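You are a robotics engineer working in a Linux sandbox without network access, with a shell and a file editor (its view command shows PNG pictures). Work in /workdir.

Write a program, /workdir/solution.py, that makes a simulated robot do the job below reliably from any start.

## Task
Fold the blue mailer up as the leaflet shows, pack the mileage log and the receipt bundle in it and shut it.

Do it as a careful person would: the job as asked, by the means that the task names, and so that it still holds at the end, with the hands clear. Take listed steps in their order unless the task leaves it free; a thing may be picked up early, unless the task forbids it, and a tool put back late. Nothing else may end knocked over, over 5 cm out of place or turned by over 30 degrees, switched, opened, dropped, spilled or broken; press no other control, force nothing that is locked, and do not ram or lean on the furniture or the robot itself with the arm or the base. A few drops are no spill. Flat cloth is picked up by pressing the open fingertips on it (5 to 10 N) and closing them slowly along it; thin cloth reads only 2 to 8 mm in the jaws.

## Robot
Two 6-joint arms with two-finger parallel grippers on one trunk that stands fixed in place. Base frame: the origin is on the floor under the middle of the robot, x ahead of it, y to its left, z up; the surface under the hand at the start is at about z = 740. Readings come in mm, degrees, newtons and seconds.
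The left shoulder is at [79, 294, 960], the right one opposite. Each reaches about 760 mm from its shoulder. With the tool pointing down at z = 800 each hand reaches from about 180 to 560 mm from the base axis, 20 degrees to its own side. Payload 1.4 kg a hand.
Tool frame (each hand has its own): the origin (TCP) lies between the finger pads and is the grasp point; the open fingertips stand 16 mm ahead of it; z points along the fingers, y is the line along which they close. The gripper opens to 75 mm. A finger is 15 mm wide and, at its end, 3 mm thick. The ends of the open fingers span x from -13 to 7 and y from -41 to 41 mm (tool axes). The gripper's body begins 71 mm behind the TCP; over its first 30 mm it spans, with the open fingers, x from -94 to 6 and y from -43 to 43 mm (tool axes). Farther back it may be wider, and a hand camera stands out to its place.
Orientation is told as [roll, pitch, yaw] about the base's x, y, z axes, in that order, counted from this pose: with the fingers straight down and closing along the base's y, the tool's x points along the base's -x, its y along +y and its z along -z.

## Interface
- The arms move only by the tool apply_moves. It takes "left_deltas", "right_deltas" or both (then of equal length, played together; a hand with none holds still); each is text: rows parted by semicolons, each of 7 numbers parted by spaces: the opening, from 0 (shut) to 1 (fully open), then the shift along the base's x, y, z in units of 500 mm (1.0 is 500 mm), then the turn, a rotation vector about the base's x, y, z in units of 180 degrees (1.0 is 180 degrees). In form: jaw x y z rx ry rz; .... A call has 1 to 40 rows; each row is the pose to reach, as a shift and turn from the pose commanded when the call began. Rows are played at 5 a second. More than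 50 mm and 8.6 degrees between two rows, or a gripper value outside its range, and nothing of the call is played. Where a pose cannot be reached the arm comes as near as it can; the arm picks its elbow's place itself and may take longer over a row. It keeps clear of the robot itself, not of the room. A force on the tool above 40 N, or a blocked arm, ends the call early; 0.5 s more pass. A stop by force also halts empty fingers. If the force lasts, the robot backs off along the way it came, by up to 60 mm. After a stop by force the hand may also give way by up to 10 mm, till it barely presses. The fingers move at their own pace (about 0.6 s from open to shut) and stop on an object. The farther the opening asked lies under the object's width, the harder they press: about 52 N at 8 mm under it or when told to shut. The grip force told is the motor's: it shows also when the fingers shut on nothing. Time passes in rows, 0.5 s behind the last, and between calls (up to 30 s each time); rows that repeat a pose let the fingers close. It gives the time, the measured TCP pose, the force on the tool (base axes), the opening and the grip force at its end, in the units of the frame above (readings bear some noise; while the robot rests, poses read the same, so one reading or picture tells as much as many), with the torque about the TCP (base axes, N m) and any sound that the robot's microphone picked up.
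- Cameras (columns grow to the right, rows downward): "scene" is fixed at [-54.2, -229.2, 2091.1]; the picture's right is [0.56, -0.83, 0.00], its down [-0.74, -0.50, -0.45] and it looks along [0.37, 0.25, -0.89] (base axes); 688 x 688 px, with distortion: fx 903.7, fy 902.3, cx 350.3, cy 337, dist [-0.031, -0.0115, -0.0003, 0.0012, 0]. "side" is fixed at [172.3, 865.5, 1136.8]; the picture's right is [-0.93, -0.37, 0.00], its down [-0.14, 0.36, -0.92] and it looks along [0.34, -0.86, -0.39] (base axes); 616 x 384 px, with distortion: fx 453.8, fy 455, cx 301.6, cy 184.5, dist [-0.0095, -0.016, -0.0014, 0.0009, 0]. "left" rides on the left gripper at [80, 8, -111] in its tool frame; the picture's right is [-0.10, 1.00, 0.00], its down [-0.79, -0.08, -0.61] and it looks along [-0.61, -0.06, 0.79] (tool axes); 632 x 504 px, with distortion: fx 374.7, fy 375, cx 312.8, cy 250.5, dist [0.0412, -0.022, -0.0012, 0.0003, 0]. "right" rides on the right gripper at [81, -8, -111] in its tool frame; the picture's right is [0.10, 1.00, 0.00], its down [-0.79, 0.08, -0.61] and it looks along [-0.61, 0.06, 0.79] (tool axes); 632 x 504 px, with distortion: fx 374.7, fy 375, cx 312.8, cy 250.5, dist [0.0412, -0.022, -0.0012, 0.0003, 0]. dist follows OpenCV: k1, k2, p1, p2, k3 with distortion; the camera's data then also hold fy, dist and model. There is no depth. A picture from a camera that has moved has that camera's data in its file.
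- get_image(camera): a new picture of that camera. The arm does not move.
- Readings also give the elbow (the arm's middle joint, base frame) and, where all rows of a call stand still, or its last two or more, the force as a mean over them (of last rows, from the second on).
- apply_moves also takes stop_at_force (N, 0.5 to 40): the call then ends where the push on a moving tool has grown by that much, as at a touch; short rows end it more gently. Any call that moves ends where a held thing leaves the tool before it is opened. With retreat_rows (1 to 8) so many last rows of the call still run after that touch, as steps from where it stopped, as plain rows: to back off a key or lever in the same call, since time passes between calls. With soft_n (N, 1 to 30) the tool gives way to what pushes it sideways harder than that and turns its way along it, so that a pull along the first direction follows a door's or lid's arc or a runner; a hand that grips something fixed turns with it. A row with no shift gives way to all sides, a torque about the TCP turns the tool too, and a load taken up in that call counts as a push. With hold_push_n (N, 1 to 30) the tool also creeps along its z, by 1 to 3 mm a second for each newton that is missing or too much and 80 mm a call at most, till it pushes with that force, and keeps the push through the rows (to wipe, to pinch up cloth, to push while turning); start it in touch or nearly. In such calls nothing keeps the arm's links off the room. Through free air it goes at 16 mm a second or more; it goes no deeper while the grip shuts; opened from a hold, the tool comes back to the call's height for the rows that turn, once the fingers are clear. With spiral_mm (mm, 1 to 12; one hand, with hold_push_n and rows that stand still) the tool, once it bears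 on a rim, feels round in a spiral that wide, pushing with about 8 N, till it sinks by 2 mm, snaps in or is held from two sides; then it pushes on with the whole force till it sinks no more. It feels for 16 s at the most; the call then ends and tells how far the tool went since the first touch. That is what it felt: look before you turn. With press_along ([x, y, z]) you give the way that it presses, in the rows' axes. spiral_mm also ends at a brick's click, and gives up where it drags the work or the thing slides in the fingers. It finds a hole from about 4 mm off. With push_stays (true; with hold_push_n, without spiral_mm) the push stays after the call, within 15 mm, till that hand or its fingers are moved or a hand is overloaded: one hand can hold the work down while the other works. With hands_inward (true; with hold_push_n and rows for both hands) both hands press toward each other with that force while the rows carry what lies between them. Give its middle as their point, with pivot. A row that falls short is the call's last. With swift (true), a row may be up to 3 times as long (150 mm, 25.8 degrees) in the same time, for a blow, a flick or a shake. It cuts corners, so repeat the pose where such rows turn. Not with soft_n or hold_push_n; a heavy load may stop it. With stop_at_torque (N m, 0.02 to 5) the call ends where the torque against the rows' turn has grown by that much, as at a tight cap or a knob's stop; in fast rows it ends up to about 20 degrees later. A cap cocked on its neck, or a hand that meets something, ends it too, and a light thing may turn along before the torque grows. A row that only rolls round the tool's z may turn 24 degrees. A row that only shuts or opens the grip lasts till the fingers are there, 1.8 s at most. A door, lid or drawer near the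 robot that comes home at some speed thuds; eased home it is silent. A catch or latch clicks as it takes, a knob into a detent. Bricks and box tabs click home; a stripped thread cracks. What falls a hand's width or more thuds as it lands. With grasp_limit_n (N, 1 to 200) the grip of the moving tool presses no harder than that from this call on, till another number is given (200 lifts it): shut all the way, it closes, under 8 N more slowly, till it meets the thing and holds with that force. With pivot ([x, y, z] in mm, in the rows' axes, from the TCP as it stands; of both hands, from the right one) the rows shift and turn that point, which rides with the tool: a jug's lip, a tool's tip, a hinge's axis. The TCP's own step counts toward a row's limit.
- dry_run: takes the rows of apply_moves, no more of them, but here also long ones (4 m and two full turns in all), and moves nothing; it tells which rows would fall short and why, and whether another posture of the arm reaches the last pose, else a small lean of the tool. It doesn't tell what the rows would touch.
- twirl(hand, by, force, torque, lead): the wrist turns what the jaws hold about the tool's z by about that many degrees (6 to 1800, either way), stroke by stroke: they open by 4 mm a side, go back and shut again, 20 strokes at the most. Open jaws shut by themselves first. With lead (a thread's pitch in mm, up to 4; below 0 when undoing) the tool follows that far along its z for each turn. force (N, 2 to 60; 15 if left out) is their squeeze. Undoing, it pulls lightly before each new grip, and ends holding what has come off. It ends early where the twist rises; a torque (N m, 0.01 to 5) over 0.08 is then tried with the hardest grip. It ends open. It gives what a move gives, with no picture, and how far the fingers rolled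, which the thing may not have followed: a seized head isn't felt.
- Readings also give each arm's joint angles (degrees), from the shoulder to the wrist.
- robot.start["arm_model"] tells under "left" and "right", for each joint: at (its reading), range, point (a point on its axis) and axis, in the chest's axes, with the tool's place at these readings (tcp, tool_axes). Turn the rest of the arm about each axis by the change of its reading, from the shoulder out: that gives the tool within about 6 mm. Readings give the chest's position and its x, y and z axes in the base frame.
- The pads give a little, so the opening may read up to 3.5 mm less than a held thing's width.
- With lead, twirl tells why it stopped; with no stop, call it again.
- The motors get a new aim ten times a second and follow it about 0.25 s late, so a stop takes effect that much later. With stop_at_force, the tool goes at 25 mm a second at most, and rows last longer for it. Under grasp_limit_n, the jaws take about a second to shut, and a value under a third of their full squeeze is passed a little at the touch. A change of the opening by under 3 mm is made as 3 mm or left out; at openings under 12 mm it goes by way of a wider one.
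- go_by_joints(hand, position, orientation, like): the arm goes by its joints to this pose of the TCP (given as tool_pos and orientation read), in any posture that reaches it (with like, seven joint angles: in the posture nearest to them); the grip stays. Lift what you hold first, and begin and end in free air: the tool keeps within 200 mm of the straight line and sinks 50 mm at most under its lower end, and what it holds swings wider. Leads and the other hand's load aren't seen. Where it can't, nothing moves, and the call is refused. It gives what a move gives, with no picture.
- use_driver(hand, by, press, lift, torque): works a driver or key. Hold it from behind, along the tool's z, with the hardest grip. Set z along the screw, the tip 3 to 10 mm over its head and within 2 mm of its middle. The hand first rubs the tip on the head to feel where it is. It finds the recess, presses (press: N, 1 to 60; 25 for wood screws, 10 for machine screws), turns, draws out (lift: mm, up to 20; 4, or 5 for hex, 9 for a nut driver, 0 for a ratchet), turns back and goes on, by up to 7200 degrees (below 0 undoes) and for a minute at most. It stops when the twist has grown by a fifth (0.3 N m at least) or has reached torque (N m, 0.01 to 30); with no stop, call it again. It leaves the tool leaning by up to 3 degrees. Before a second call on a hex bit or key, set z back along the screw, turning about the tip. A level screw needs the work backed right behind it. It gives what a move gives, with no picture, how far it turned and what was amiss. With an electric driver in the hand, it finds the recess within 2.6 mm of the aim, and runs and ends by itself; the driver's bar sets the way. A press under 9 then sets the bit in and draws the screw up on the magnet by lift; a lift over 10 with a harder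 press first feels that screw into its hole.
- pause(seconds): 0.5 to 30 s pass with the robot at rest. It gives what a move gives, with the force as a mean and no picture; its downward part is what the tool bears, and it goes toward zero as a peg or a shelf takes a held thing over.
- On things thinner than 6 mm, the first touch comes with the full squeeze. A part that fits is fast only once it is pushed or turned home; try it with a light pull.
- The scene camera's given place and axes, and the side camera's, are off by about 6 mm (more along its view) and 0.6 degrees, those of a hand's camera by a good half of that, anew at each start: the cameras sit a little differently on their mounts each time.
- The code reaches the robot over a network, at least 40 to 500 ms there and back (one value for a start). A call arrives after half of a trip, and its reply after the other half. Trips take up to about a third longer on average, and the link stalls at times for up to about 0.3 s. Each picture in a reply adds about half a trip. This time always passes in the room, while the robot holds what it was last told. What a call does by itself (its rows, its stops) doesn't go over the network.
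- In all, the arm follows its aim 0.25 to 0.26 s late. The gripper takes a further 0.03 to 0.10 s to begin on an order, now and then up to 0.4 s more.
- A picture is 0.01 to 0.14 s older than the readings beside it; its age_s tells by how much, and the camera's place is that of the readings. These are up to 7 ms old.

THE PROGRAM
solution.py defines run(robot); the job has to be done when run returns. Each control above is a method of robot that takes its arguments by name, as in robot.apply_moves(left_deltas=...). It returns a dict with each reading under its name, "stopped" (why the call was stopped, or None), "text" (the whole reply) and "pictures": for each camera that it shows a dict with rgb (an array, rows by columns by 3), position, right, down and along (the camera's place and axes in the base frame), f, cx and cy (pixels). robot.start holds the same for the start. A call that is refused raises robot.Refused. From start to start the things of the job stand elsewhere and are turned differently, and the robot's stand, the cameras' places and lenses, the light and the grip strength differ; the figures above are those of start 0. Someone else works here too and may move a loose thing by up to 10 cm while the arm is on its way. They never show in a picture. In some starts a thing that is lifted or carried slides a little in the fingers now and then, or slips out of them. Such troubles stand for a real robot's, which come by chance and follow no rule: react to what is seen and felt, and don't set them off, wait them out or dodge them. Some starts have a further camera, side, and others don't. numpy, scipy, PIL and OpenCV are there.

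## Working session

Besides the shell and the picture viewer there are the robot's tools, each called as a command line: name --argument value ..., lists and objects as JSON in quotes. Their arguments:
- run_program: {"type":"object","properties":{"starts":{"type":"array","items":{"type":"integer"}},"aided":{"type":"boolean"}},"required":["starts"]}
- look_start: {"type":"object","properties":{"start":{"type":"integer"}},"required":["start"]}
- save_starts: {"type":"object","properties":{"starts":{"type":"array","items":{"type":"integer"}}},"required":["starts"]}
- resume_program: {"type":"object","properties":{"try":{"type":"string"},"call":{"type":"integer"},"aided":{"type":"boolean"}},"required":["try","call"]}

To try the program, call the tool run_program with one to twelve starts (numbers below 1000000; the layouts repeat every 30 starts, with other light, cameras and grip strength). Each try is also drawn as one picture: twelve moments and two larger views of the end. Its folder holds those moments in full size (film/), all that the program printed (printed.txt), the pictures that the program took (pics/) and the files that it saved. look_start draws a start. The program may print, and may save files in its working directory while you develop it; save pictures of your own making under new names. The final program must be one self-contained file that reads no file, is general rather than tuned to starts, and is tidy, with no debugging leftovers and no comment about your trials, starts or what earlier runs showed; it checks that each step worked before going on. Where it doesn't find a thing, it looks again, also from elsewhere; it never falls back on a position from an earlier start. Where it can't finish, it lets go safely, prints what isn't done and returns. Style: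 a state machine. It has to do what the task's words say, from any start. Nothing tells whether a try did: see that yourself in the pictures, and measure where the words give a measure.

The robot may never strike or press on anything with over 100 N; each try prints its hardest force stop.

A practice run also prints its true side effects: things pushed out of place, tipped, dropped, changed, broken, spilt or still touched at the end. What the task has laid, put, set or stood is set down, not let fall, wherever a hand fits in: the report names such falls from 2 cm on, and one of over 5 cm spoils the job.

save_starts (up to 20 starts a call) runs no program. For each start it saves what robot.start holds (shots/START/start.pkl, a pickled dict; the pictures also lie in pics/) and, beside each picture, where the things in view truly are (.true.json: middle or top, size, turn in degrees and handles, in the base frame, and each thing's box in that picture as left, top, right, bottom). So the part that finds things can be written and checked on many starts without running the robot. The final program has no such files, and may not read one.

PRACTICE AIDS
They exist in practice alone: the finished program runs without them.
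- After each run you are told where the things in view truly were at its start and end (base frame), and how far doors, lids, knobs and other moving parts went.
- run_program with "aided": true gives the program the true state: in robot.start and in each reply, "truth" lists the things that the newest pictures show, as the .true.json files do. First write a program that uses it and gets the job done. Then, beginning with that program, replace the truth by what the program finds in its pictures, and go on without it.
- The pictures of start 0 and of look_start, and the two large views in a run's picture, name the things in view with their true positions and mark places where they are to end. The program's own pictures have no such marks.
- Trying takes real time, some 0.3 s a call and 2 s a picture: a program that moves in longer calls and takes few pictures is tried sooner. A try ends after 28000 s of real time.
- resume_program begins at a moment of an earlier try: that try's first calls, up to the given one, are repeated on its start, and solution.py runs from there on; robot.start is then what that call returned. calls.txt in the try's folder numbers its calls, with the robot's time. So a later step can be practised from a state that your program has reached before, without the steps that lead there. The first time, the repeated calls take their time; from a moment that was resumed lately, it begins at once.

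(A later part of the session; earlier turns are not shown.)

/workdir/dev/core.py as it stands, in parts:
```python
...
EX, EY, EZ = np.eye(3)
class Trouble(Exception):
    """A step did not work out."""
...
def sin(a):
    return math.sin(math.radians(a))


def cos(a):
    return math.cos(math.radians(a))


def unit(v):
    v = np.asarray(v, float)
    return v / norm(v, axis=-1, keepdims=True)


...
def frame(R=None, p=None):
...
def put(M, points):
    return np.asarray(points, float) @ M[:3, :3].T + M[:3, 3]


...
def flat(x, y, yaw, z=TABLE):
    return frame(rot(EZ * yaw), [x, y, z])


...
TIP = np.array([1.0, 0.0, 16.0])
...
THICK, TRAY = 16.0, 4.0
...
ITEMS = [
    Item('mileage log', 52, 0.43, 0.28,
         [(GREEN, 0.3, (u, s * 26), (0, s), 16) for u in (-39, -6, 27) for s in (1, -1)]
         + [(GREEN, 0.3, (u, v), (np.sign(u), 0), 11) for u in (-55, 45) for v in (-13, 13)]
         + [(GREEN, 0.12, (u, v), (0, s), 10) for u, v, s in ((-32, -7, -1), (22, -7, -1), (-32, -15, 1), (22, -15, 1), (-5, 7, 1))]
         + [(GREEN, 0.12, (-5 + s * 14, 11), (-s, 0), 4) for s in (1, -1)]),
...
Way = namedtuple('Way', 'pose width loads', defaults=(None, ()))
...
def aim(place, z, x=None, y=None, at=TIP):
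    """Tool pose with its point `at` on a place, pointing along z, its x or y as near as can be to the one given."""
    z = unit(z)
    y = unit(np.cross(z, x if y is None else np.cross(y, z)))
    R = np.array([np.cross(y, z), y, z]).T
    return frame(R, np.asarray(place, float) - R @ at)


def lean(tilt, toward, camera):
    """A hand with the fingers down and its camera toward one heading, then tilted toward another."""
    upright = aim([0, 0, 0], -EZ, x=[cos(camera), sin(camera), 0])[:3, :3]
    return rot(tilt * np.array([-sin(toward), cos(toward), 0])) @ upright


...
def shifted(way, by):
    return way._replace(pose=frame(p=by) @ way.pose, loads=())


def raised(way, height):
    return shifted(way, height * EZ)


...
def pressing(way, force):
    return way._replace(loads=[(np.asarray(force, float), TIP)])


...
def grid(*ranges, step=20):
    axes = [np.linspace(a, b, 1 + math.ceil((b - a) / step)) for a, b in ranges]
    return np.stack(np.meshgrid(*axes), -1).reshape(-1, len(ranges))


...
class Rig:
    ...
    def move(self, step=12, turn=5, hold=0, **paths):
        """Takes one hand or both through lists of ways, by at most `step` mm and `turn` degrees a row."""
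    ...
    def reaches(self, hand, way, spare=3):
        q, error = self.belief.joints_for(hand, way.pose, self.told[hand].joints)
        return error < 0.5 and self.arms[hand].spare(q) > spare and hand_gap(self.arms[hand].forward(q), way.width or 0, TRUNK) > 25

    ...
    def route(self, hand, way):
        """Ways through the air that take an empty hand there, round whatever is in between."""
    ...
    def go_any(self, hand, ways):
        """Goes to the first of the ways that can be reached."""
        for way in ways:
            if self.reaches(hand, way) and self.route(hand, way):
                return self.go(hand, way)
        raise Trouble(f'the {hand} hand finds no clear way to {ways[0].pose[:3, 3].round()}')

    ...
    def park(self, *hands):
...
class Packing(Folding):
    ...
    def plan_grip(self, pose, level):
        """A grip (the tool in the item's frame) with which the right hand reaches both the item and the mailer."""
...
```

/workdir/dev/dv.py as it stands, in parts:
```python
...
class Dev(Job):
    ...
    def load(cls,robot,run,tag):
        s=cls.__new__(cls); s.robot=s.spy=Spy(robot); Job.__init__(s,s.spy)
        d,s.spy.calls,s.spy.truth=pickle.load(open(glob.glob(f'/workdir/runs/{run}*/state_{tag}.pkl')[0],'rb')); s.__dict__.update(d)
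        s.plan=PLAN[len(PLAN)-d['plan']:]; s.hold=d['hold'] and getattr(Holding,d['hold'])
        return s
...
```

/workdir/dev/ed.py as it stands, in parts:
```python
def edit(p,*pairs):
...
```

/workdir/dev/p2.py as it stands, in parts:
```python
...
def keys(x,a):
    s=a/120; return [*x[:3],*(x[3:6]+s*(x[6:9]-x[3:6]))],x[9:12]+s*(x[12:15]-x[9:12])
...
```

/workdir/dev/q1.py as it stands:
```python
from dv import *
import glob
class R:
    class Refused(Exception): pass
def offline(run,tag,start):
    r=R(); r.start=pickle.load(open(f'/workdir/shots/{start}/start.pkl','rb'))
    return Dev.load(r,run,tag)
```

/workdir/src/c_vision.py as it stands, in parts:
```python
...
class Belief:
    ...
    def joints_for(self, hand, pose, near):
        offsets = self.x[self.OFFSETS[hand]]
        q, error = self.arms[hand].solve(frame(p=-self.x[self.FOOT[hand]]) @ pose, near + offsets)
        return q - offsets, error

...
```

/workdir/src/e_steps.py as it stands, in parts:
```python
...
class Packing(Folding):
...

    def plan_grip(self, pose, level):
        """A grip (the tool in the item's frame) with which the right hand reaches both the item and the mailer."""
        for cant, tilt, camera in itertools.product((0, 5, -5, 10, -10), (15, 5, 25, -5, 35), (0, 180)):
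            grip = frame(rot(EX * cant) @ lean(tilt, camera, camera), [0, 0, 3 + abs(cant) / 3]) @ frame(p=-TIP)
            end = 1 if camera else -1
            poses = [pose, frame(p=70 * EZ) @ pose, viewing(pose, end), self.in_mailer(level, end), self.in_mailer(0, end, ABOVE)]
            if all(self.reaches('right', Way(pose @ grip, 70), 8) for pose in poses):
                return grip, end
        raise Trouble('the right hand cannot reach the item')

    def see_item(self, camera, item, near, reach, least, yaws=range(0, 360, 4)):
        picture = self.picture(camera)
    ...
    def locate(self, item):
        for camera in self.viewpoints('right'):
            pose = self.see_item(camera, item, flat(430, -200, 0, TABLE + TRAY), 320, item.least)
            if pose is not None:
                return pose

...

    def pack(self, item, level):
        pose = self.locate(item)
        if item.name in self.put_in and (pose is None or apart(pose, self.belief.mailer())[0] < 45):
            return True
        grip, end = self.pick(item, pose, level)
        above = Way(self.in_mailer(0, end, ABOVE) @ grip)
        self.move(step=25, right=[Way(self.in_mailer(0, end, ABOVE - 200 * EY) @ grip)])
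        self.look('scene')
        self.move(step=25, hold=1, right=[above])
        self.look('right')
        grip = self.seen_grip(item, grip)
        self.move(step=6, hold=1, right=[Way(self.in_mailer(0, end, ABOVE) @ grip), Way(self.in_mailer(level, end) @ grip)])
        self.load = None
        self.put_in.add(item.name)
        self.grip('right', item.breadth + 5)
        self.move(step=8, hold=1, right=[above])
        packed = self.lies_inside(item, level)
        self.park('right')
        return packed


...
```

```bash
cd /workdir; python3 - <<'E'
import pickle,glob,numpy as np
for n in (1,8,20,40,45,46,47,48,52,53,58,64,70):
    f=glob.glob(f'runs/122_start42/snap_{n:03d}_*')[0]; p=pickle.load(open(f,'rb'))
    T=p['truth']
    print(n,p['cam'],p['read']['t'],{k[:4]:(np.round(T[k]['centre']).tolist(),T[k]['yaw']) for k in T if k.split()[0] in('mileage','receipt') or 'tray' in k})
print(T.keys())
E
python3 dev/sheet.py -r 122_start42 -s 47 53 -c right -n 3 -w 520
```

```text
1 scene 1.4 {'mile': ([505.0, -246.0, 752.0], 102.0), 'rece': ([605.0, -232.0, 752.0], 93.0), 'reco': ([555.0, -239.0, 745.0], 98.0)}
8 scene 37.4 {'mile': ([505.0, -246.0, 752.0], 102.0), 'rece': ([605.0, -232.0, 752.0], 93.0), 'reco': ([555.0, -239.0, 745.0], 98.0)}
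20 scene 175.3 {'mile': ([505.0, -246.0, 752.0], 102.0), 'rece': ([605.0, -232.0, 752.0], 93.0), 'reco': ([555.0, -239.0, 745.0], 98.0)}
40 scene 377.8 {'mile': ([542.0, -257.0, 752.0], 101.0), 'rece': ([605.0, -232.0, 752.0], 93.0), 'reco': ([555.0, -239.0, 745.0], 98.0)}
45 scene 476.2 {'mile': ([542.0, -257.0, 752.0], 101.0), 'rece': ([605.0, -232.0, 752.0], 93.0), 'reco': ([555.0, -239.0, 745.0], 98.0)}
46 scene 476.2 {'mile': ([542.0, -257.0, 752.0], 101.0), 'rece': ([605.0, -232.0, 752.0], 93.0), 'reco': ([555.0, -239.0, 745.0], 98.0)}
47 right 482.6 {'mile': ([542.0, -257.0, 752.0], 101.0), 'rece': ([605.0, -232.0, 752.0], 93.0), 'reco': ([555.0, -239.0, 745.0], 98.0)}
48 scene 490.6 {'mile': ([549.0, -255.0, 752.0], 101.0), 'rece': ([606.0, -231.0, 752.0], 94.0), 'reco': ([555.0, -239.0, 745.0], 98.0)}
52 scene 496.9 {'mile': ([549.0, -255.0, 752.0], 101.0), 'rece': ([606.0, -231.0, 752.0], 94.0), 'reco': ([555.0, -239.0, 745.0], 98.0)}
53 right 502.4 {'mile': ([549.0, -255.0, 752.0], 101.0), 'rece': ([606.0, -231.0, 752.0], 94.0), 'reco': ([555.0, -239.0, 745.0], 98.0)}
58 scene 516.7 {'mile': ([557.0, -253.0, 752.0], 102.0), 'rece': ([611.0, -230.0, 752.0], 99.0), 'reco': ([555.0, -239.0, 745.0], 98.0)}
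64 scene 535.2 {'mile': ([565.0, -251.0, 752.0], 100.0), 'rece': ([619.0, -228.0, 752.0], 100.0), 'reco': ([555.0, -239.0, 745.0], 98.0)}
70 scene 553.9 {'mile': ([574.0, -250.0, 752.0], 100.0), 'rece': ([622.0, -227.0, 752.0], 100.0), 'reco': ([555.0, -239.0, 745.0], 98.0)}
dict_keys(['blue mailer', 'mileage log', 'inside', 'receipt bundle', 'left inner wall', 'left wall top', 'left front ear', 'left outer wall', 'left back ear', 'right inner wall', 'records tray', 'right wall top', 'front wall', 'right outer wall', 'back wall', 'right front ear', 'right back ear', 'lid', 'left lid wing', 'right lid wing', 'tuck flap'])
/workdir/runs/122_start42
```

View /workdir/pics/v.png

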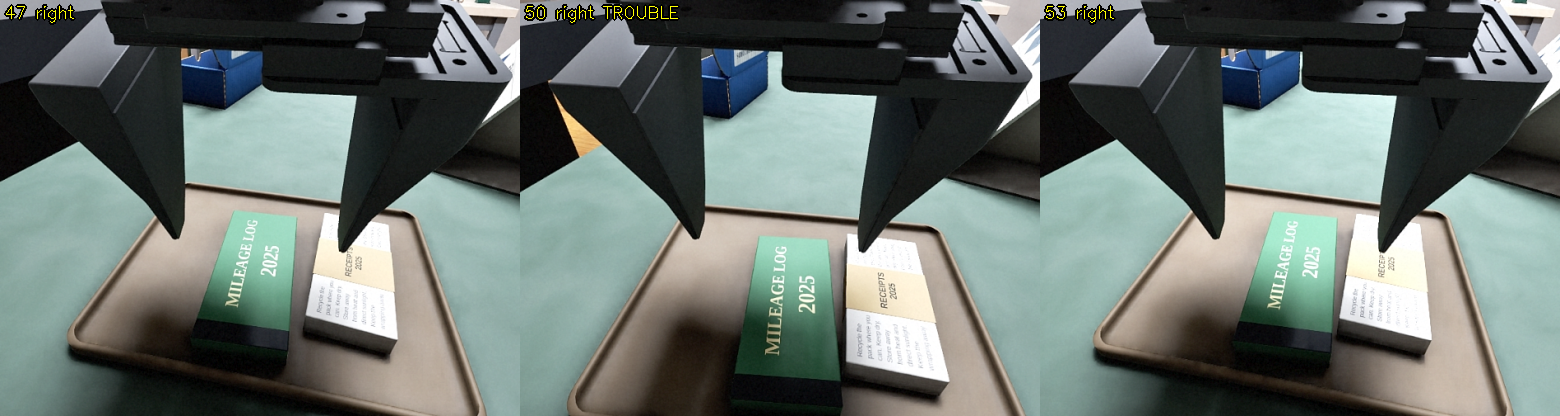

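```bash
cd /workdir/dev; cat > t1.py <<'E'
from q1 import *
import json
g=offline('122_start42','pre_log',12)
for y in (-120,-160,-200,-240,-280,-320):
    row=''
    for x in range(560,741,20):
        o=[]
        for yaw in (60,90,120):
            try: gr,end=g.plan_grip(flat(x,y,yaw,744),0); o.append('+')
            except Trouble: o.append('-')
        row+=f' {x}:'+''.join(o)
    print(y,row)
for s in range(30):
    T={}
    for f in glob.glob(f'/workdir/shots/{s}/pics/*.true.json'):
        d=json.load(open(f)); d=d if isinstance(d,list) else d.get('things',d)
        for t in d: T[t['name']]=t
    print(s,[(np.round(T[k]['centre'][:2]).astype(int).tolist(),round(T[k]['yaw'])) for k in('records tray','mileage log','receipt bundle') if k in T],T['records tray'].get('size') if s==0 else '')
E
python3 t1.py
```

```text
-120  560:+++ 580:+++ 600:+++ 620:++- 640:+-- 660:+-- 680:--- 700:--- 720:--- 740:---
-160  560:+++ 580:+++ 600:+++ 620:+++ 640:+-- 660:+-- 680:--- 700:--- 720:--- 740:---
-200  560:+++ 580:+++ 600:+++ 620:+++ 640:+-+ 660:+-- 680:+-- 700:--- 720:--- 740:---
-240  560:+++ 580:+++ 600:+++ 620:+++ 640:+-+ 660:+-+ 680:+-- 700:--- 720:--- 740:---
-280  560:+++ 580:+++ 600:+++ 620:+++ 640:+-+ 660:+-+ 680:--- 700:--- 720:--- 740:---
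-320  560:+++ 580:+++ 600:+++ 620:+++ 640:+-+ 660:+-+ 680:--- 700:--- 720:--- 740:---Traceback (most recent call last):
  File "/workdir/dev/t1.py", line 18, in <module>
    print(s,[(np.round(T[k]['centre'][:2]).astype(int).tolist(),round(T[k]['yaw'])) for k in('records tray','mileage log','receipt bundle') if k in T],T['records tray'].get('size') if s==0 else '')
                                                                                                                                                       ~^^^^^^^^^^^^^^^^
KeyError: 'records tray'
```

```bash
cd /workdir/dev; ls ../shots/0 ../shots/0/pics; python3 - <<'E'
import json,glob,numpy as np
for s in range(30):
    T={}
    for f in glob.glob(f'/workdir/shots/{s}/**/*.true.json',recursive=True):
        d=json.load(open(f)); d=d if isinstance(d,list) else d.get('things',d)
        for t in d: T[t['name']]=t
    if s==0: print([ (k,T[k].get('size')) for k in T if 'mailer' not in k])
    print(s,[(np.round(T[k]['centre'][:2]).astype(int).tolist(),round(T[k]['yaw'])) for k in('records tray','mileage log','receipt bundle') if k in T])
E
```

```text
../shots/0:
pics
start.pkl

../shots/0/pics:
000_left.json
000_left.png
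000_left.true.json
000_right.json
000_right.png
000_right.true.json
000_scene.json
000_scene.png
000_scene.true.json
000_side.json
000_side.png
000_side.true.json
[('mileage log', [112.0, 52.0, 16.0]), ('receipt bundle', [100.0, 50.0, 16.0])]
0 [([499, -200], -160), ([471, -104], -169)]
1 [([308, -186], -123), ([350, -213], -119), ([266, -159], -128)]
2 [([469, -384], -115), ([381, -336], -124)]
3 [([455, -292], -152), ([415, -201], -161)]
4 [([385, -266], 170), ([377, -315], 174), ([394, -216], 165)]
5 [([379, -169], -4), ([365, -268], -13)]
6 [([407, -218], 10), ([417, -318], 1)]
7 [([460, -196], -175), ([458, -96], 176)]
8 [([404, -377], -123), ([325, -316], -132)]
9 [([305, -260], -172), ([298, -160], 179)]
10 [([364, -192], -113), ([274, -148], -122)]
11 [([468, -152], 28), ([508, -244], 19)]
12 [([505, -246], 102), ([605, -232], 93)]
13 [([427, -276], 10), ([438, -375], 1)]
14 [([341, -276], 54), ([301, -246], 58), ([381, -306], 49)]
15 [([350, -149], -115), ([395, -170], -111), ([305, -128], -120)]
16 [([396, -375], 102), ([495, -360], 93)]
17 [([311, -185], 54), ([271, -155], 58), ([351, -214], 49)]
18 [([384, -210], 105), ([483, -191], 96)]
19 [([266, -293], 123), ([353, -244], 114)]
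20 [([447, -178], 111), ([543, -149], 102)]
21 [([419, -141], 174), ([437, -43], 165)]
22 [([375, -273], 90), ([475, -280], 81)]
23 [([314, -125], 16), ([300, -77], 20), ([327, -173], 11)]
24 [([321, -144], -1), ([322, -94], 3), ([320, -194], -6)]
25 [([391, -274], 5), ([393, -374], -4)]
26 [([392, -319], 176), ([389, -369], -180), ([396, -269], 171)]
27 [([536, -284], -127), ([461, -219], -136)]
28 [([508, -163], 8), ([514, -262], -1)]
29 [([370, -359], -52), ([409, -327], -48), ([331, -390], -57)]
```

```bash
cd /workdir/dev; cat > t2.py <<'E'
from ed import edit
edit('e_steps.py',
("""                return grip, end
        raise Trouble('the right hand cannot reach the item')
""","""                return grip, end
        self.slide(pose, -unit(pose[:3, 3] * [1, 1, 0]))
        raise Trouble('the item is out of reach')
"""),
("""    def plan_grip(self, pose, level):
""","""    def slide(self, pose, toward):
        \"\"\"Draws an item some way over the tray, with the shut fingers pressing on it.\"\"\"
        above = frame(p=put(pose, (THICK + 30) * EZ))
        self.go_any('right', [Way(above @ frame(lean(tilt, 0, 180)) @ frame(p=-TIP), 0) for tilt in (5, 15, 25, 35)])
        start = raised(self.goal['right'], -30)
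        end = shifted(start, 25 * toward)
        self.move(step=6, hold=1, right=[start, pressing(start, -6 * EZ)])
        self.move(step=4, hold=1, right=[pressing(end, 3 * toward - 6 * EZ)])
        self.move(step=8, right=[end, raised(end, 50)])
        self.park('right')

    def make_room(self):
        \"\"\"Slides the items apart if the second lies where a finger has to come down beside the first.\"\"\"
        for rank in range(2):
            first, second = map(self.locate, ITEMS)
            if first is None or second is None:
                return
            points = put(inv(first) @ second, grid((-50, 50), (-25, 25), (0, 0), step=5))
            in_the_way = points[np.all(np.abs(points[:, :2]) < (25, 52), 1)]
            if not len(in_the_way):
                return
            away = np.sign(in_the_way[:, 1].mean()) * first[:3, 1]
            inward_first = sorted([(first, -away), (second, away)], key=lambda choice: choice[1] @ first[:3, 3])
            self.slide(*inward_first[rank])

    def plan_grip(self, pose, level):
"""),
("""    def pack(self, item, level):
        pose = self.locate(item)
""","""    def pack(self, item, level):
        if not self.put_in:
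            self.make_room()
        pose = self.locate(item)
"""))
E
python3 t2.py; python3 mk.py; cat > exp.py <<'E'
from pr import *
def run(robot):
    g=load(robot,'122_start42'); g.until='bundle'; g.run(g.work)
E
cat ../solution.py; python3 fake.py 12 | tail -5 | cut -c1-200
```

```text
import sys; sys.path.insert(0,'/workdir/dev')
import exp
def run(robot):
    import io, contextlib, traceback
    with open('log.txt','w') as f, contextlib.redirect_stdout(f):
        try: exp.run(robot)
        except Exception: print(traceback.format_exc()[-700:])
tuck t=654  L [46.5 50.  93. ] q[ -9  40 110  44  42  71]: l=-2f llw=-2f  R [ 40.6 -40.7 216.3] q[ 46  34  66  53  68 -36]:  gap 80
lwing t=704  L [ 35.9 115.8 130.8] q[-20  39 102  65  43  56]:   R [-46.5 -42.   11. ] q[ 59  51  86  35  83 -27]: fw=-2f rlw=3b gap 39
shut t=774 gap 555
The mailer is folded, packed and shut.
cpu 7.2
```

resume_program --try "122_start42" --call 212 --aided true

```text
start 42: the program ran to its end; ended at 491 s after 40 calls; force stops 0; side effects: none; picture: runs/128_start42/film.png
truly, at the start (base frame, mm): blue mailer middle [392.0, 59.0, 741.0], turned -96.0 degrees; mileage log middle [505.0, -246.0, 752.0], turned 102.0 degrees; blue mailer inside top [396.0, 59.0, 743.0], turned -96.0 degrees; receipt bundle middle [605.0, -232.0, 752.0], turned 93.0 degrees; blue mailer left inner wall middle [411.0, 230.0, 741.0], turned to -0.0 degrees (shut 90.0, open 0.0); blue mailer left wall top middle [408.0, 200.0, 741.0], turned to -0.0 degrees (shut 90.0, open 0.0); blue mailer left front ear middle [331.0, 166.0, 741.0], turned to -0.0 degrees (shut 90.0, open 0.0); blue mailer left outer wall middle [405.0, 170.0, 741.0], turned to -0.0 degrees (shut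 90.0, open 0.0); blue mailer left back ear middle [475.0, 150.0, 741.0], turned to 0.0 degrees (shut 90.0, open 0.0)
truly, at the end (base frame, mm): blue mailer middle [340.0, 138.0, 742.0], turned -93.0 degrees; mileage log middle [542.0, -257.0, 752.0], turned 101.0 degrees; blue mailer inside top [344.0, 138.0, 743.0], turned -93.0 degrees; receipt bundle middle [605.0, -232.0, 752.0], turned 93.0 degrees; blue mailer left lid wing middle [395.0, 227.0, 841.0], turned to -0.6 degrees (shut 90.0, open 0.0); blue mailer left wall top middle [345.0, 218.0, 796.0], turned to 93.6 degrees (shut 90.0, open 0.0); blue mailer left outer wall middle [345.0, 221.0, 769.0], turned to 89.5 degrees (shut 90.0, open 0.0); blue mailer left inner wall middle [344.0, 214.0, 769.0], turned to 85.7 degrees (shut 90.0, open 0.0); blue mailer tuck flap middle [393.0, 135.0, 910.0], turned to -0.0 degrees (shut 90.0, open 0.0); blue mailer lid middle [390.0, 135.0, 841.0], turned to -1.5 degrees (shut 90.0, open 0.0); blue mailer front wall middle [294.0, 140.0, 769.0], turned to 89.7 degrees (shut 90.0, open 0.0); blue mailer back wall middle [387.0, 135.0, 769.0], turned to 89.0 degrees (shut 90.0, open 0.0); records tray middle [555.0, -239.0, 745.0], turned 98.0 degrees; blue mailer right wall top middle [336.0, 58.0, 796.0], turned to 95.0 degrees (shut 90.0, open 0.0); blue mailer right lid wing middle [385.0, 44.0, 841.0], turned to -0.0 degrees (shut 90.0, open 0.0); blue mailer right outer wall middle [336.0, 54.0, 769.0], turned to 89.5 degrees (shut 90.0, open 0.0)
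truly, parts that move: blue mailer left inner wall turns from 90 (shut) to 0 (open) degrees: -0 at the start, -0 to 111.3 on the way, 85.7 at the end; blue mailer left wall top turns from 90 (shut) to 0 (open) degrees: -0 at the start, -1.2 to 99.3 on the way, 93.6 at the end; blue mailer left front ear turns from 90 (shut) to 0 (open) degrees: -0 at the start, -0 to 156.6 on the way, 89.4 at the end; blue mailer left outer wall turns from 90 (shut) to 0 (open) degrees: -0 at the start, -2.7 to 90.5 on the way, 89.5 at the end; blue mailer left back ear turns from 90 (shut) to 0 (open) degrees: 0 at the start, -53.7 to 156.1 on the way, 89.4 at the end; blue mailer right inner wall turns from 90 (shut) to 0 (open) degrees: -0 at the start, -0 to 111.1 on the way, 84.2 at the end; blue mailer right wall top turns from 90 (shut) to 0 (open) degrees: -0 at the start, -0 to 99 on the way, 95 at the end; blue mailer front wall turns from 90 (shut) to 0 (open) degrees: 0 at the start, -0.2 to 104.3 on the way, 89.7 at the end
```

```bash
cd /workdir; W=220 ./lg 128 | tail -30
```

```text
/workdir/runs/128_start42
loaded 122_start42 pre_log 0.6
  item 46 scene mileage [-5.6 -1.1  0. ]  in box 
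  item 47 scene receipt [5.9 2.2 0. ]  in box 
!! log work work>work>pack>make_room>slide>go_any call 214 snap 48
[TROUBLE] t=476 box [340, 138, 742] -3 tilt 0 fw=90 bw=89 l=-2 low=90 lwt=94 liw=86 row=90 rwt=95
Trouble in trying to pack the mileage log: the right hand finds no clear way to [ 547. -262.  806.]
  item 52 scene mileage [-5.6 -1.1  0. ]  in box 
  item 53 scene receipt [5.9 2.2 0. ]  in box 
!! log work work>work>pack>make_room>slide>go_any call 222 snap 54
[TROUBLE] t=480 box [340, 138, 742] -3 tilt 0 fw=90 bw=89 l=-2 low=90 lwt=94 liw=86 row=90 rwt=95
Trouble in trying to pack the mileage log: the right hand finds no clear way to [ 547. -262.  806.]
  item 58 scene mileage [-5.6 -1.1  0. ]  in box 
  item 59 scene receipt [5.9 2.2 0. ]  in box 
!! log work work>work>pack>make_room>slide>go_any call 230 snap 60
[TROUBLE] t=482 box [340, 138, 742] -3 tilt 0 fw=90 bw=89 l=-2 low=90 lwt=94 liw=86 row=90 rwt=95
Trouble in trying to pack the mileage log: the right hand finds no clear way to [ 547. -262.  806.]
  item 64 scene mileage [-5.6 -1.1  0. ]  in box 
  item 65 scene receipt [5.9 2.2 0. ]  in box 
!! log work work>work>pack>make_room>slide>go_any call 238 snap 66
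[TROUBLE] t=485 box [340, 138, 742] -3 tilt 0 fw=90 bw=89 l=-2 low=90 lwt=94 liw=86 row=90 rwt=95
Trouble in trying to pack the mileage log: the right hand finds no clear way to [ 547. -262.  806.]
  item 70 scene mileage [-5.6 -1.1  0. ]  in box 
  item 71 scene receipt [5.9 2.2 0. ]  in box 
!! log work work>work>pack>make_room>slide>go_any call 246 snap 72
[TROUBLE] t=488 box [340, 138, 742] -3 tilt 0 fw=90 bw=89 l=-2 low=90 lwt=94 liw=86 row=90 rwt=95
Trouble in trying to pack the mileage log: the right hand finds no clear way to [ 547. -262.  806.]
Not done: pack the mileage log, pack the receipt bundle, fold the right wing, fold the tuck flap, fold the left wing, shut the lid
pre_log=212 trouble218=218 pre_log_220=220 trouble226=226 pre_log_228=228 trouble234=234 pre_log_236=236 trouble242=242 pre_log_244=244 trouble250=250 
```

```bash
cd /workdir/dev; cat > t1.py <<'E'
from q1 import *
g=offline('122_start42','pre_log',12)
for p in ([547,-262,790],[640,-240,790],[680,-200,790],[300,-150,790],[260,-300,790],[420,-390,790],[440,-40,790]):
  o=''
  for tilt in (-25,-15,-5,5,15,25,35,45):
    w=Way(frame(p=p)@frame(lean(tilt,0,180))@frame(p=-TIP),0)
    q,e=g.belief.joints_for('right',w.pose,g.told['right'].joints)
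    o+=f' {tilt}:{"R" if g.reaches("right",w) else "-"}{len(g.route("right",w))}'
  print(p,o)
print(g.goal['right'],g.room.min(0),g.room.max(0))
E
python3 t1.py
```

```text
[547, -262, 790]  -25:R11 -15:R12 -5:R15 5:-0 15:-0 25:-0 35:-0 45:-0
[640, -240, 790]  -25:R16 -15:-0 -5:-0 5:-0 15:-0 25:-0 35:-0 45:-0
[680, -200, 790]  -25:-0 -15:-0 -5:-0 5:-0 15:-0 25:-0 35:-0 45:-0
[300, -150, 790]  -25:-16 -15:R15 -5:R15 5:R14 15:R14 25:R13 35:R13 45:-0
[260, -300, 790]  -25:-15 -15:R13 -5:R11 5:R9 15:R9 25:R9 35:R10 45:R12
[420, -390, 790]  -25:R14 -15:R11 -5:R9 5:R11 15:R13 25:-0 35:-0 45:-0
[440, -40, 790]  -25:R16 -15:R16 -5:R15 5:R16 15:-0 25:-0 35:-0 45:-0
Way(pose=array([[  -0.9,    0.5,    0. ,  270. ],
       [   0.5,    0.9,    0. , -430. ],
       [   0. ,    0. ,   -1. ,  950. ],
       [   0. ,    0. ,    0. ,    1. ]]), width=0, loads=()) [652.8 -40.  740. ] [ 834.8  560.  1020. ]
```

```bash
cd /workdir/dev; cat > t2.py <<'E'
from ed import edit
edit('e_steps.py',
("""        above = frame(p=put(pose, (THICK + 30) * EZ))
        self.go_any('right', [Way(above @ frame(lean(tilt, 0, 180)) @ frame(p=-TIP), 0) for tilt in (5, 15, 25, 35)])
""","""        above = put(pose, (THICK + 30) * EZ)
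        self.go_any('right', [Way(aim(above, [sin(tilt), 0, -cos(tilt)], x=-EX), 0) for tilt in (15, 30, 45, 0)])
"""),
("""        self.go_any('right', [Way(aim(above, [sin(tilt), 0, -cos(tilt)], x=-EX), 0) for tilt in (15, 30, 45, 0)])
        start = raised(self.goal['right'], -30)
        end = shifted(start, 25 * toward)
""","""        ways = [Way(aim(above, [sin(tilt), 0, -cos(tilt)], x=-EX), 0) for tilt in (15, 30, 45, 0)]
        self.go_any('right', [way for way in ways if self.reaches('right', shifted(way, 25 * toward - 30 * EZ), 8)] + ways)
        start = raised(self.goal['right'], -30)
        end = shifted(start, 25 * toward)
"""))
E
python3 t2.py; python3 mk.py; sed -i 's/lean(tilt,0,180)/lean(tilt,180,180)/' t1.py; python3 t1.py | head -7
```

```text
[547, -262, 790]  -25:-0 -15:-0 -5:-0 5:R15 15:R12 25:R11 35:R15 45:R19
[640, -240, 790]  -25:-0 -15:-0 -5:-0 5:-0 15:-0 25:R16 35:R13 45:R16
[680, -200, 790]  -25:-0 -15:-0 -5:-0 5:-0 15:-0 25:-0 35:R16 45:R14
[300, -150, 790]  -25:R13 -15:R14 -5:R14 5:R15 15:R15 25:-16 35:-17 45:-19
[260, -300, 790]  -25:R9 -15:R9 -5:R9 5:R11 15:R13 25:-15 35:-17 45:-0
[420, -390, 790]  -25:-0 -15:R13 -5:R11 5:R9 15:R11 25:R14 35:R17 45:R21
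[440, -40, 790]  -25:-0 -15:-0 -5:R16 5:R15 15:R16 25:R16 35:R17 45:R17
```

resume_program --try "122_start42" --call 212 --aided true

```text
start 42: the program ran to its end; ended at 597 s after 65 calls; force stops 0; side effects: none; picture: runs/129_start42/film.png
truly, at the start (base frame, mm): blue mailer middle [392.0, 59.0, 741.0], turned -96.0 degrees; mileage log middle [505.0, -246.0, 752.0], turned 102.0 degrees; blue mailer inside top [396.0, 59.0, 743.0], turned -96.0 degrees; receipt bundle middle [605.0, -232.0, 752.0], turned 93.0 degrees; blue mailer left inner wall middle [411.0, 230.0, 741.0], turned to -0.0 degrees (shut 90.0, open 0.0); blue mailer left wall top middle [408.0, 200.0, 741.0], turned to -0.0 degrees (shut 90.0, open 0.0); blue mailer left front ear middle [331.0, 166.0, 741.0], turned to -0.0 degrees (shut 90.0, open 0.0); blue mailer left outer wall middle [405.0, 170.0, 741.0], turned to -0.0 degrees (shut 90.0, open 0.0); blue mailer left back ear middle [475.0, 150.0, 741.0], turned to 0.0 degrees (shut 90.0, open 0.0)
truly, at the end (base frame, mm): blue mailer middle [337.0, 138.0, 742.0], turned -93.0 degrees; mileage log middle [346.0, 122.0, 751.0], turned 87.0 degrees; blue mailer inside top [341.0, 138.0, 743.0], turned -93.0 degrees; receipt bundle middle [347.0, 134.0, 767.0], turned 87.0 degrees; blue mailer left lid wing middle [391.0, 227.0, 841.0], turned to -0.6 degrees (shut 90.0, open 0.0); blue mailer left wall top middle [341.0, 218.0, 796.0], turned to 93.5 degrees (shut 90.0, open 0.0); blue mailer left outer wall middle [342.0, 221.0, 769.0], turned to 89.5 degrees (shut 90.0, open 0.0); blue mailer left inner wall middle [341.0, 214.0, 769.0], turned to 85.7 degrees (shut 90.0, open 0.0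); blue mailer tuck flap middle [388.0, 135.0, 910.0], turned to -0.0 degrees (shut 90.0, open 0.0); blue mailer lid middle [386.0, 135.0, 841.0], turned to -0.9 degrees (shut 90.0, open 0.0); blue mailer front wall middle [291.0, 140.0, 769.0], turned to 89.1 degrees (shut 90.0, open 0.0); blue mailer back wall middle [384.0, 136.0, 769.0], turned to 89.1 degrees (shut 90.0, open 0.0); records tray middle [555.0, -239.0, 745.0], turned 98.0 degrees; blue mailer right wall top middle [333.0, 58.0, 796.0], turned to 94.9 degrees (shut 90.0, open 0.0); blue mailer right lid wing middle [382.0, 44.0, 841.0], turned to -0.0 degrees (shut 90.0, open 0.0); blue mailer right outer wall middle [333.0, 54.0, 769.0], turned to 89.5 degrees (shut 90.0, open 0.0)
truly, parts that move: blue mailer left inner wall turns from 90 (shut) to 0 (open) degrees: -0 at the start, -0 to 85.7 on the way, 85.7 at the end; blue mailer left wall top turns from 90 (shut) to 0 (open) degrees: -0 at the start, -0 to 93.6 on the way, 93.5 at the end; blue mailer left front ear turns from 90 (shut) to 0 (open) degrees: -0 at the start, -0 to 89.4 on the way, 89.4 at the end; blue mailer left outer wall turns from 90 (shut) to 0 (open) degrees: -0 at the start, -0 to 89.5 on the way, 89.5 at the end; blue mailer left back ear turns from 90 (shut) to 0 (open) degrees: 0 at the start, 0 to 89.4 on the way, 89.4 at the end; blue mailer left lid wing turns from 90 (shut) to 0 (open) degrees: -0.6 at the start, -0.6 to -0.6 on the way, -0.6 at the end; blue mailer tuck flap turns from 90 (shut) to 0 (open) degrees: -0 at the start, -0 to -0 on the way, -0 at the end; blue mailer lid turns from 90 (shut) to 0 (open) degrees: -1.5 at the start, -2.1 to -0.9 on the way, -0.9 at the end
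```

```bash
cd /workdir; W=220 ./lg | tail -30
```

```text
loaded 122_start42 pre_log 0.6
  item 46 scene mileage [-5.6 -1.1  0. ]  in box 
  item 47 scene receipt [5.9 2.2 0. ]  in box 
  item 48 scene mileage [-3.8  0.2  0. ]  in box 
  item 49 scene receipt [5.9 3.2 0. ]  in box 
  item 50 scene mileage [-3.8  0.2  0. ]  in box 
  item 51 right mileage [-9.8  2.2  0. ]  in box 
   >> 526.4 ['stopped in row 5 (right hand): LEFT']
!! log work work>work>pack>move>move call 233 snap 52
[TROUBLE] t=526 box [340, 138, 742] -3 tilt 0 fw=90 bw=89 l=-2 low=90 lwt=94 liw=86 row=90 rwt=95
Trouble in trying to pack the mileage log: the load slipped out of the fingers
  item 56 scene mileage [-8.  -4.2  4. ]  in box 
  item 57 scene receipt [-4.5 -2.1  0. ]  in box 
  item 58 scene mileage [-8.  -4.2  4. ]  in box 
  item 59 right mileage [-6.   1.8  4. ]  in box 
  look 60 scene 94/121 at [347.8 133.2 741.5] -4 tilt 0 fw=89 bw=90 lfe=90 lbe=90 low=90 lwt=93 liw=87 rfe=90 rbe=90 row=90 rwt=93 riw=87 | TRUE box [340, 138, 742] -3 tilt 0 fw=90 bw=89 l=-2 lfe=89 low=90 lwt=94 liw=86 
  look 61 right 20/32 at [347.  133.2 741.5] -4 tilt 0 fw=89 bw=90 lfe=90 lbe=90 low=90 lwt=93 liw=87 rfe=90 rbe=90 row=90 rwt=93 riw=87 | TRUE box [340, 138, 742] -3 tilt 0 fw=90 bw=89 l=-2 low=90 lwt=94 liw=86 row=90 r
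  item 62 right mileage [11.5 -9.   3.2]  in box [-3.  -0.2 82. ]
  held 62 mileage moved [16.  0.  0.] truth in new frame [11.5 -7.  -1.8] 
  item 63 right mileage [ 1.2 -8.9 -0. ]  in box [  9.8 -15.5  11. ]
[log] t=566 box [338, 138, 742] -3 tilt 0 fw=89 bw=89 l=-2 lfe=89 lbe=89 low=90 lwt=94 liw=86 rwt=95
  item 65 scene receipt [-4.5 -2.1  0. ]  in box 
  item 66 right receipt [12.6 -0.3  0. ]  in box 
  look 67 scene 102/126 at [346.8 133.1 741.5] -4 tilt 0 fw=89 bw=91 lfe=90 lbe=90 low=89 lwt=93 liw=87 rfe=90 rbe=90 row=90 rwt=93 riw=87 | TRUE box [338, 138, 742] -3 tilt 0 fw=89 bw=89 l=-2 low=90 lwt=94 liw=86 row=90
  look 68 right 3/12 at [346.8 133.  741.5] -4 tilt 0 fw=89 bw=91 lfe=90 lbe=90 low=89 lwt=93 liw=87 rfe=90 rbe=90 row=90 rwt=93 riw=87 | TRUE box [338, 138, 742] -3 tilt 0 fw=89 bw=89 l=-2 low=90 lwt=94 liw=86 rfe=89 ro
  item 69 right receipt [-1.6 -8.8  0.6]  in box [-4.2  3.8 79. ]
  held 69 receipt moved [8. 0. 0.] truth in new frame [-1.6 -6.8 -4.4] 
  item 70 right receipt [-1.   5.9 -0. ]  in box [10.2 -3.5 27. ]
[bundle] t=596 box [337, 138, 742] -3 tilt 0 fw=89 bw=89 lfe=89 lbe=89 low=90 lwt=94 liw=86 rwt=95
pre_log=212 trouble237=237 pre_log_241=241 pre_bundle=260 
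```

```bash
cd /workdir; python3 - <<'E'
import pickle,glob,numpy as np
for n in (46,48,51,52,56,59):
    f=glob.glob(f'runs/129_start42/snap_{n:03d}_*')[0]; p=pickle.load(open(f,'rb'))
    T=p['truth']
    print(n,p['cam'],p['read']['t'],{k[:4]:(np.round(T[k]['centre']).tolist(),T[k]['yaw'],T[k].get('tilt')) for k in T if k.split()[0] in('mileage','receipt') or 'tray' in k})
E
cat runs/129_start42/printed.txt; python3 dev/sheet.py -r 129_start42 -s 51 63 -c right -n 3 -w 480
```

```text
46 scene 476.2 {'mile': ([542.0, -257.0, 752.0], 101.0, 0), 'rece': ([605.0, -232.0, 752.0], 93.0, 0), 'reco': ([555.0, -239.0, 745.0], 98.0, 0)}
48 scene 493.5 {'mile': ([534.0, -259.0, 752.0], 99.0, 0), 'rece': ([604.0, -232.0, 752.0], 93.0, 0), 'reco': ([555.0, -239.0, 745.0], 98.0, 0)}
51 right 518.1 {'mile': ([534.0, -259.0, 752.0], 99.0, 0), 'rece': ([615.0, -230.0, 752.0], 92.0, 0), 'reco': ([555.0, -239.0, 745.0], 98.0, 0)}
52 scene 526.4 {'mile': ([488.0, -218.0, 756.0], 96.0, 4), 'rece': ([615.0, -230.0, 752.0], 92.0, 0), 'reco': ([555.0, -239.0, 745.0], 98.0, 0)}
56 scene 533.4 {'mile': ([488.0, -218.0, 756.0], 96.0, 4), 'rece': ([615.0, -230.0, 752.0], 92.0, 0), 'reco': ([555.0, -239.0, 745.0], 98.0, 0)}
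59 right 539.0 {'mile': ([488.0, -218.0, 756.0], 96.0, 4), 'rece': ([615.0, -230.0, 752.0], 92.0, 0), 'reco': ([555.0, -239.0, 745.0], 98.0, 0)}
/workdir/runs/129_start42
```

View /workdir/pics/v.png

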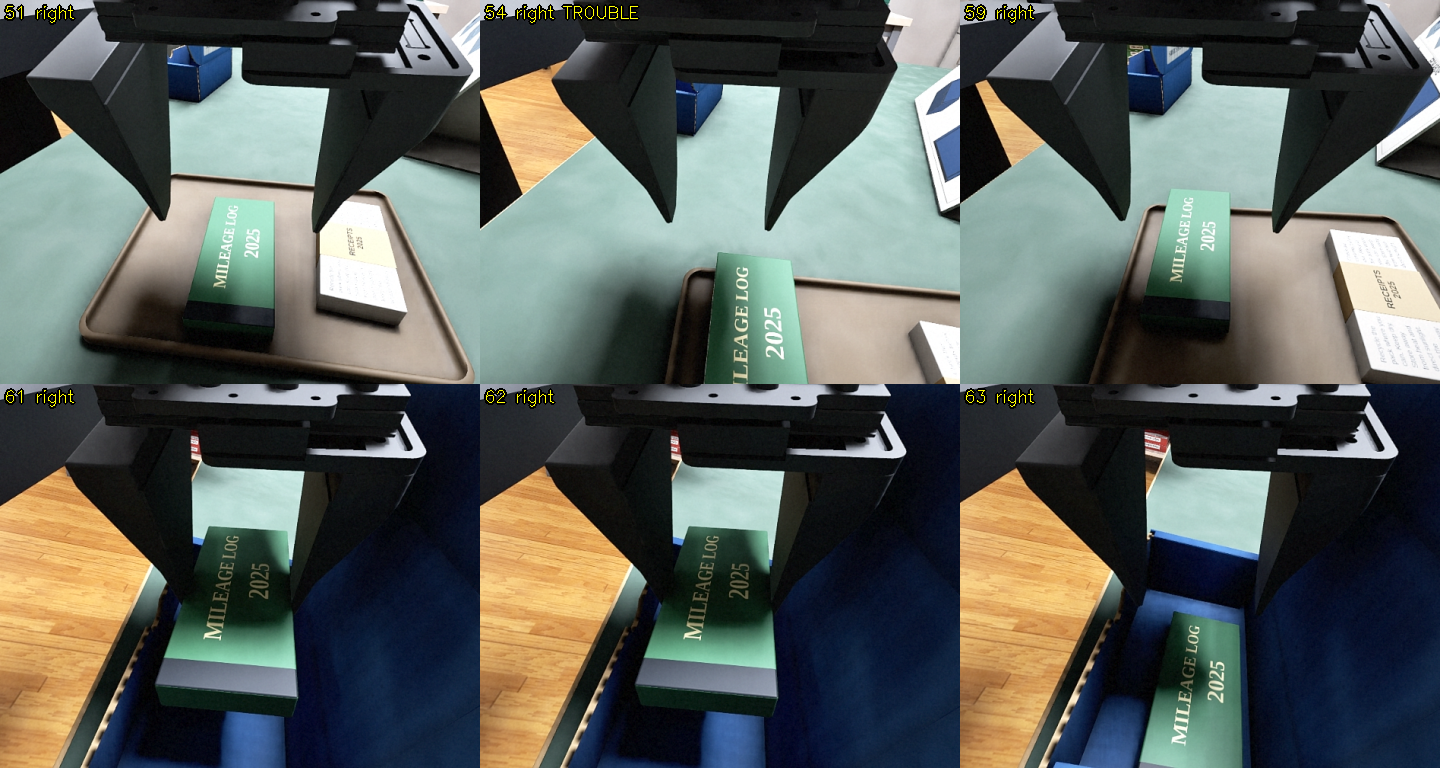

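```bash
cd /workdir; sed -i 's/25 \* toward/35 * toward/g' src/e_steps.py; grep -n 'toward' src/e_steps.py; awk '/CP pre_lwing/,0' runs/122_start36/log.txt | cut -c1-250 | head -50; sed -n '325,350p' runs/122_start36/calls.txt | cut -c1-150
```

```text
583:    """Up from an item and back toward the hand's camera, so that all of it shows."""
592:    def slide(self, pose, toward):
596:        self.go_any('right', [way for way in ways if self.reaches('right', shifted(way, 35 * toward - 30 * EZ), 8)] + ways)
598:        end = shifted(start, 35 * toward)
600:        self.move(step=4, hold=1, right=[pressing(end, 3 * toward - 6 * EZ)])
726:        """The force lags the aim: ahead of the flap it would make the fingertip slide toward the crease."""
753:        """A wing has to stay square to the lid: it is squeezed toward the lid and springs back."""
CP pre_lwing call 287 t 623.4
  look 72 left 50/59 at [342.  127.6 740.8] -5 tilt 0 fw=90 bw=90 tf=55 lfe=90 lbe=90 low=89 lwt=90 liw=86 rfe=90 rbe=90 rlw=88 row=89 rwt=93 riw=87 | TRUE box [343, 126, 742] -5 tilt 0 fw=90 bw=90 lfe=89 liw=86 rfe=89 rbe=89 rlw=91 row=90 rwt=95 riw
  look 73 left 84/91 at [341.  128.8 740.5] -5 tilt 0 fw=90 bw=90 tf=55 lfe=90 lbe=90 llw=88 low=89 lwt=90 liw=86 rfe=90 rbe=90 rlw=87 row=89 rwt=93 riw=87 | TRUE box [343, 126, 742] -5 tilt 0 fw=90 bw=90 lbe=89 llw=89 low=90 lwt=93 rfe=89 rbe=89 rlw
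[lwing] t=650 box [343, 126, 742] -5 tilt 0 fw=90 bw=90 lbe=89 llw=89 low=90 lwt=93 rfe=89 rbe=89 rlw=91 row=90 rwt=95 riw=84
  look 75 scene 65/76 at [393.8 139.2 741.5] 10 tilt 0 fw=90 bw=91 tf=54 lfe=90 lbe=90 llw=88 low=89 lwt=90 liw=86 rfe=90 rbe=90 rlw=87 row=89 rwt=93 riw=87 | TRUE box [393, 136, 741] 9 tilt 0 fw=90 bw=90 tf=56 lfe=89 lbe=89 llw=89 low=90 lwt=93 liw=
CP pre_shut call 314 t 668.2
  look 76 right 57/69 at [391.9 142.7 741.5] 8 tilt 0 fw=90 bw=90 tf=54 lfe=90 lbe=90 llw=87 low=90 lwt=90 liw=86 rfe=90 rbe=90 rlw=87 row=89 rwt=93 riw=87 | TRUE box [393, 136, 741] 9 tilt 0 fw=90 bw=90 tf=56 llw=89 rfe=89 rbe=89 rlw=91 row=90 rwt=9
  look 77 left 73/76 at [392.  140.9 741.5] 8 tilt 0 fw=91 bw=90 tf=57 lfe=90 lbe=90 llw=89 low=90 lwt=90 liw=86 rfe=90 rbe=90 rlw=87 row=89 rwt=93 riw=87 | TRUE box [393, 136, 741] 9 tilt 0 bw=90 tf=56 lbe=89 llw=89 lwt=93 rfe=89 rbe=89 rlw=91 row=9
!! shut work work>work>shut_lid>enter_tuck call 347 snap 92
[TROUBLE] t=707 box [345, 131, 741] 9 tilt 0 fw=90 bw=91 l=46 tf=140 lfe=89 llw=89 low=90 lwt=93 liw=87 rlw=91 row=90 rwt=95 riw=84
CP trouble351 call 351 t 706.7
Trouble in trying to shut the lid: the lid does not come down
CP pre_shut_356 call 356 t 726.0
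!! shut work work>work call 368 snap 98
[TROUBLE] t=779 box [361, 266, 741] 45 tilt 0 fw=90 bw=89 l=11 tf=68 lfe=89 lbe=89 llw=89 low=90 lwt=93 liw=87 rlw=90
CP trouble372 call 372 t 779.1
Trouble in trying to shut the lid: the check fails
CP pre_shut_374 call 374 t 781.5
  look 102 right -/- at [367.5 138.9 741.5] 7 tilt 0 fw=91 bw=90 tf=90 lfe=90 lbe=90 llw=89 low=90 lwt=87 liw=87 rfe=90 rbe=90 rlw=86 row=89 rwt=93 riw=87 | TRUE box [361, 266, 741] 45 tilt 0 fw=90 bw=89 l=11 tf=68 lfe=89 lbe=89 llw=89 low=90 lwt=93 
!! shut work work>work>shut_lid>enter_tuck>look>look call 376 snap 103
[TROUBLE] t=785 box [361, 266, 741] 45 tilt 0 fw=90 bw=89 l=11 tf=68 lfe=89 lbe=89 llw=89 low=90 lwt=93 liw=87 rwt=94
CP trouble380 call 380 t 785.4
Trouble in trying to shut the lid: the right camera does not show the mailer where it should be
CP search_shut call 385 t 793.9
!! shut take_hold take_hold>stand_to_shut>stand_at>pinch_front>go call 387 snap 108
[TROUBLE] t=796 box [361, 266, 741] 45 tilt 0 fw=90 bw=89 l=11 tf=68 lfe=89 lbe=89 llw=89 low=90 lwt=93 liw=87 rlw=90
CP trouble391 call 391 t 795.5
Trouble in trying to shut the lid: the right hand finds no clear way to [371. 186. 841.]
CP search_shut_396 call 396 t 801.4
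!! shut take_hold take_hold>stand_to_shut>stand_at>pinch_front>go call 398 snap 113
[TROUBLE] t=803 box [361, 266, 741] 45 tilt 0 fw=90 bw=89 l=11 tf=68 lfe=89 lbe=89 llw=89 low=90 lwt=93 liw=87 rlw=90
CP trouble402 call 402 t 803.1
Trouble in trying to shut the lid: the right hand finds no clear way to [371. 186. 841.]
Not done: shut the lid
325 690.6 s apply_moves
326 690.7 s get_image
327 692.4 s apply_moves
328 692.5 s get_image
329 694.3 s apply_moves
330 694.4 s get_image
331 696.0 s apply_moves
332 696.1 s get_image
333 697.9 s apply_moves
334 698.0 s get_image
335 699.1 s apply_moves
336 699.3 s get_image
337 700.4 s apply_moves
338 700.5 s get_image
339 701.7 s apply_moves
340 701.8 s get_image
341 703.0 s apply_moves
342 703.1 s get_image
343 704.2 s apply_moves
344 704.3 s get_image
345 705.5 s apply_moves
346 705.6 s get_image
347 706.7 s apply_moves
348 706.8 s get_image
349 707.0 s get_image
350 707.2 s get_image
```

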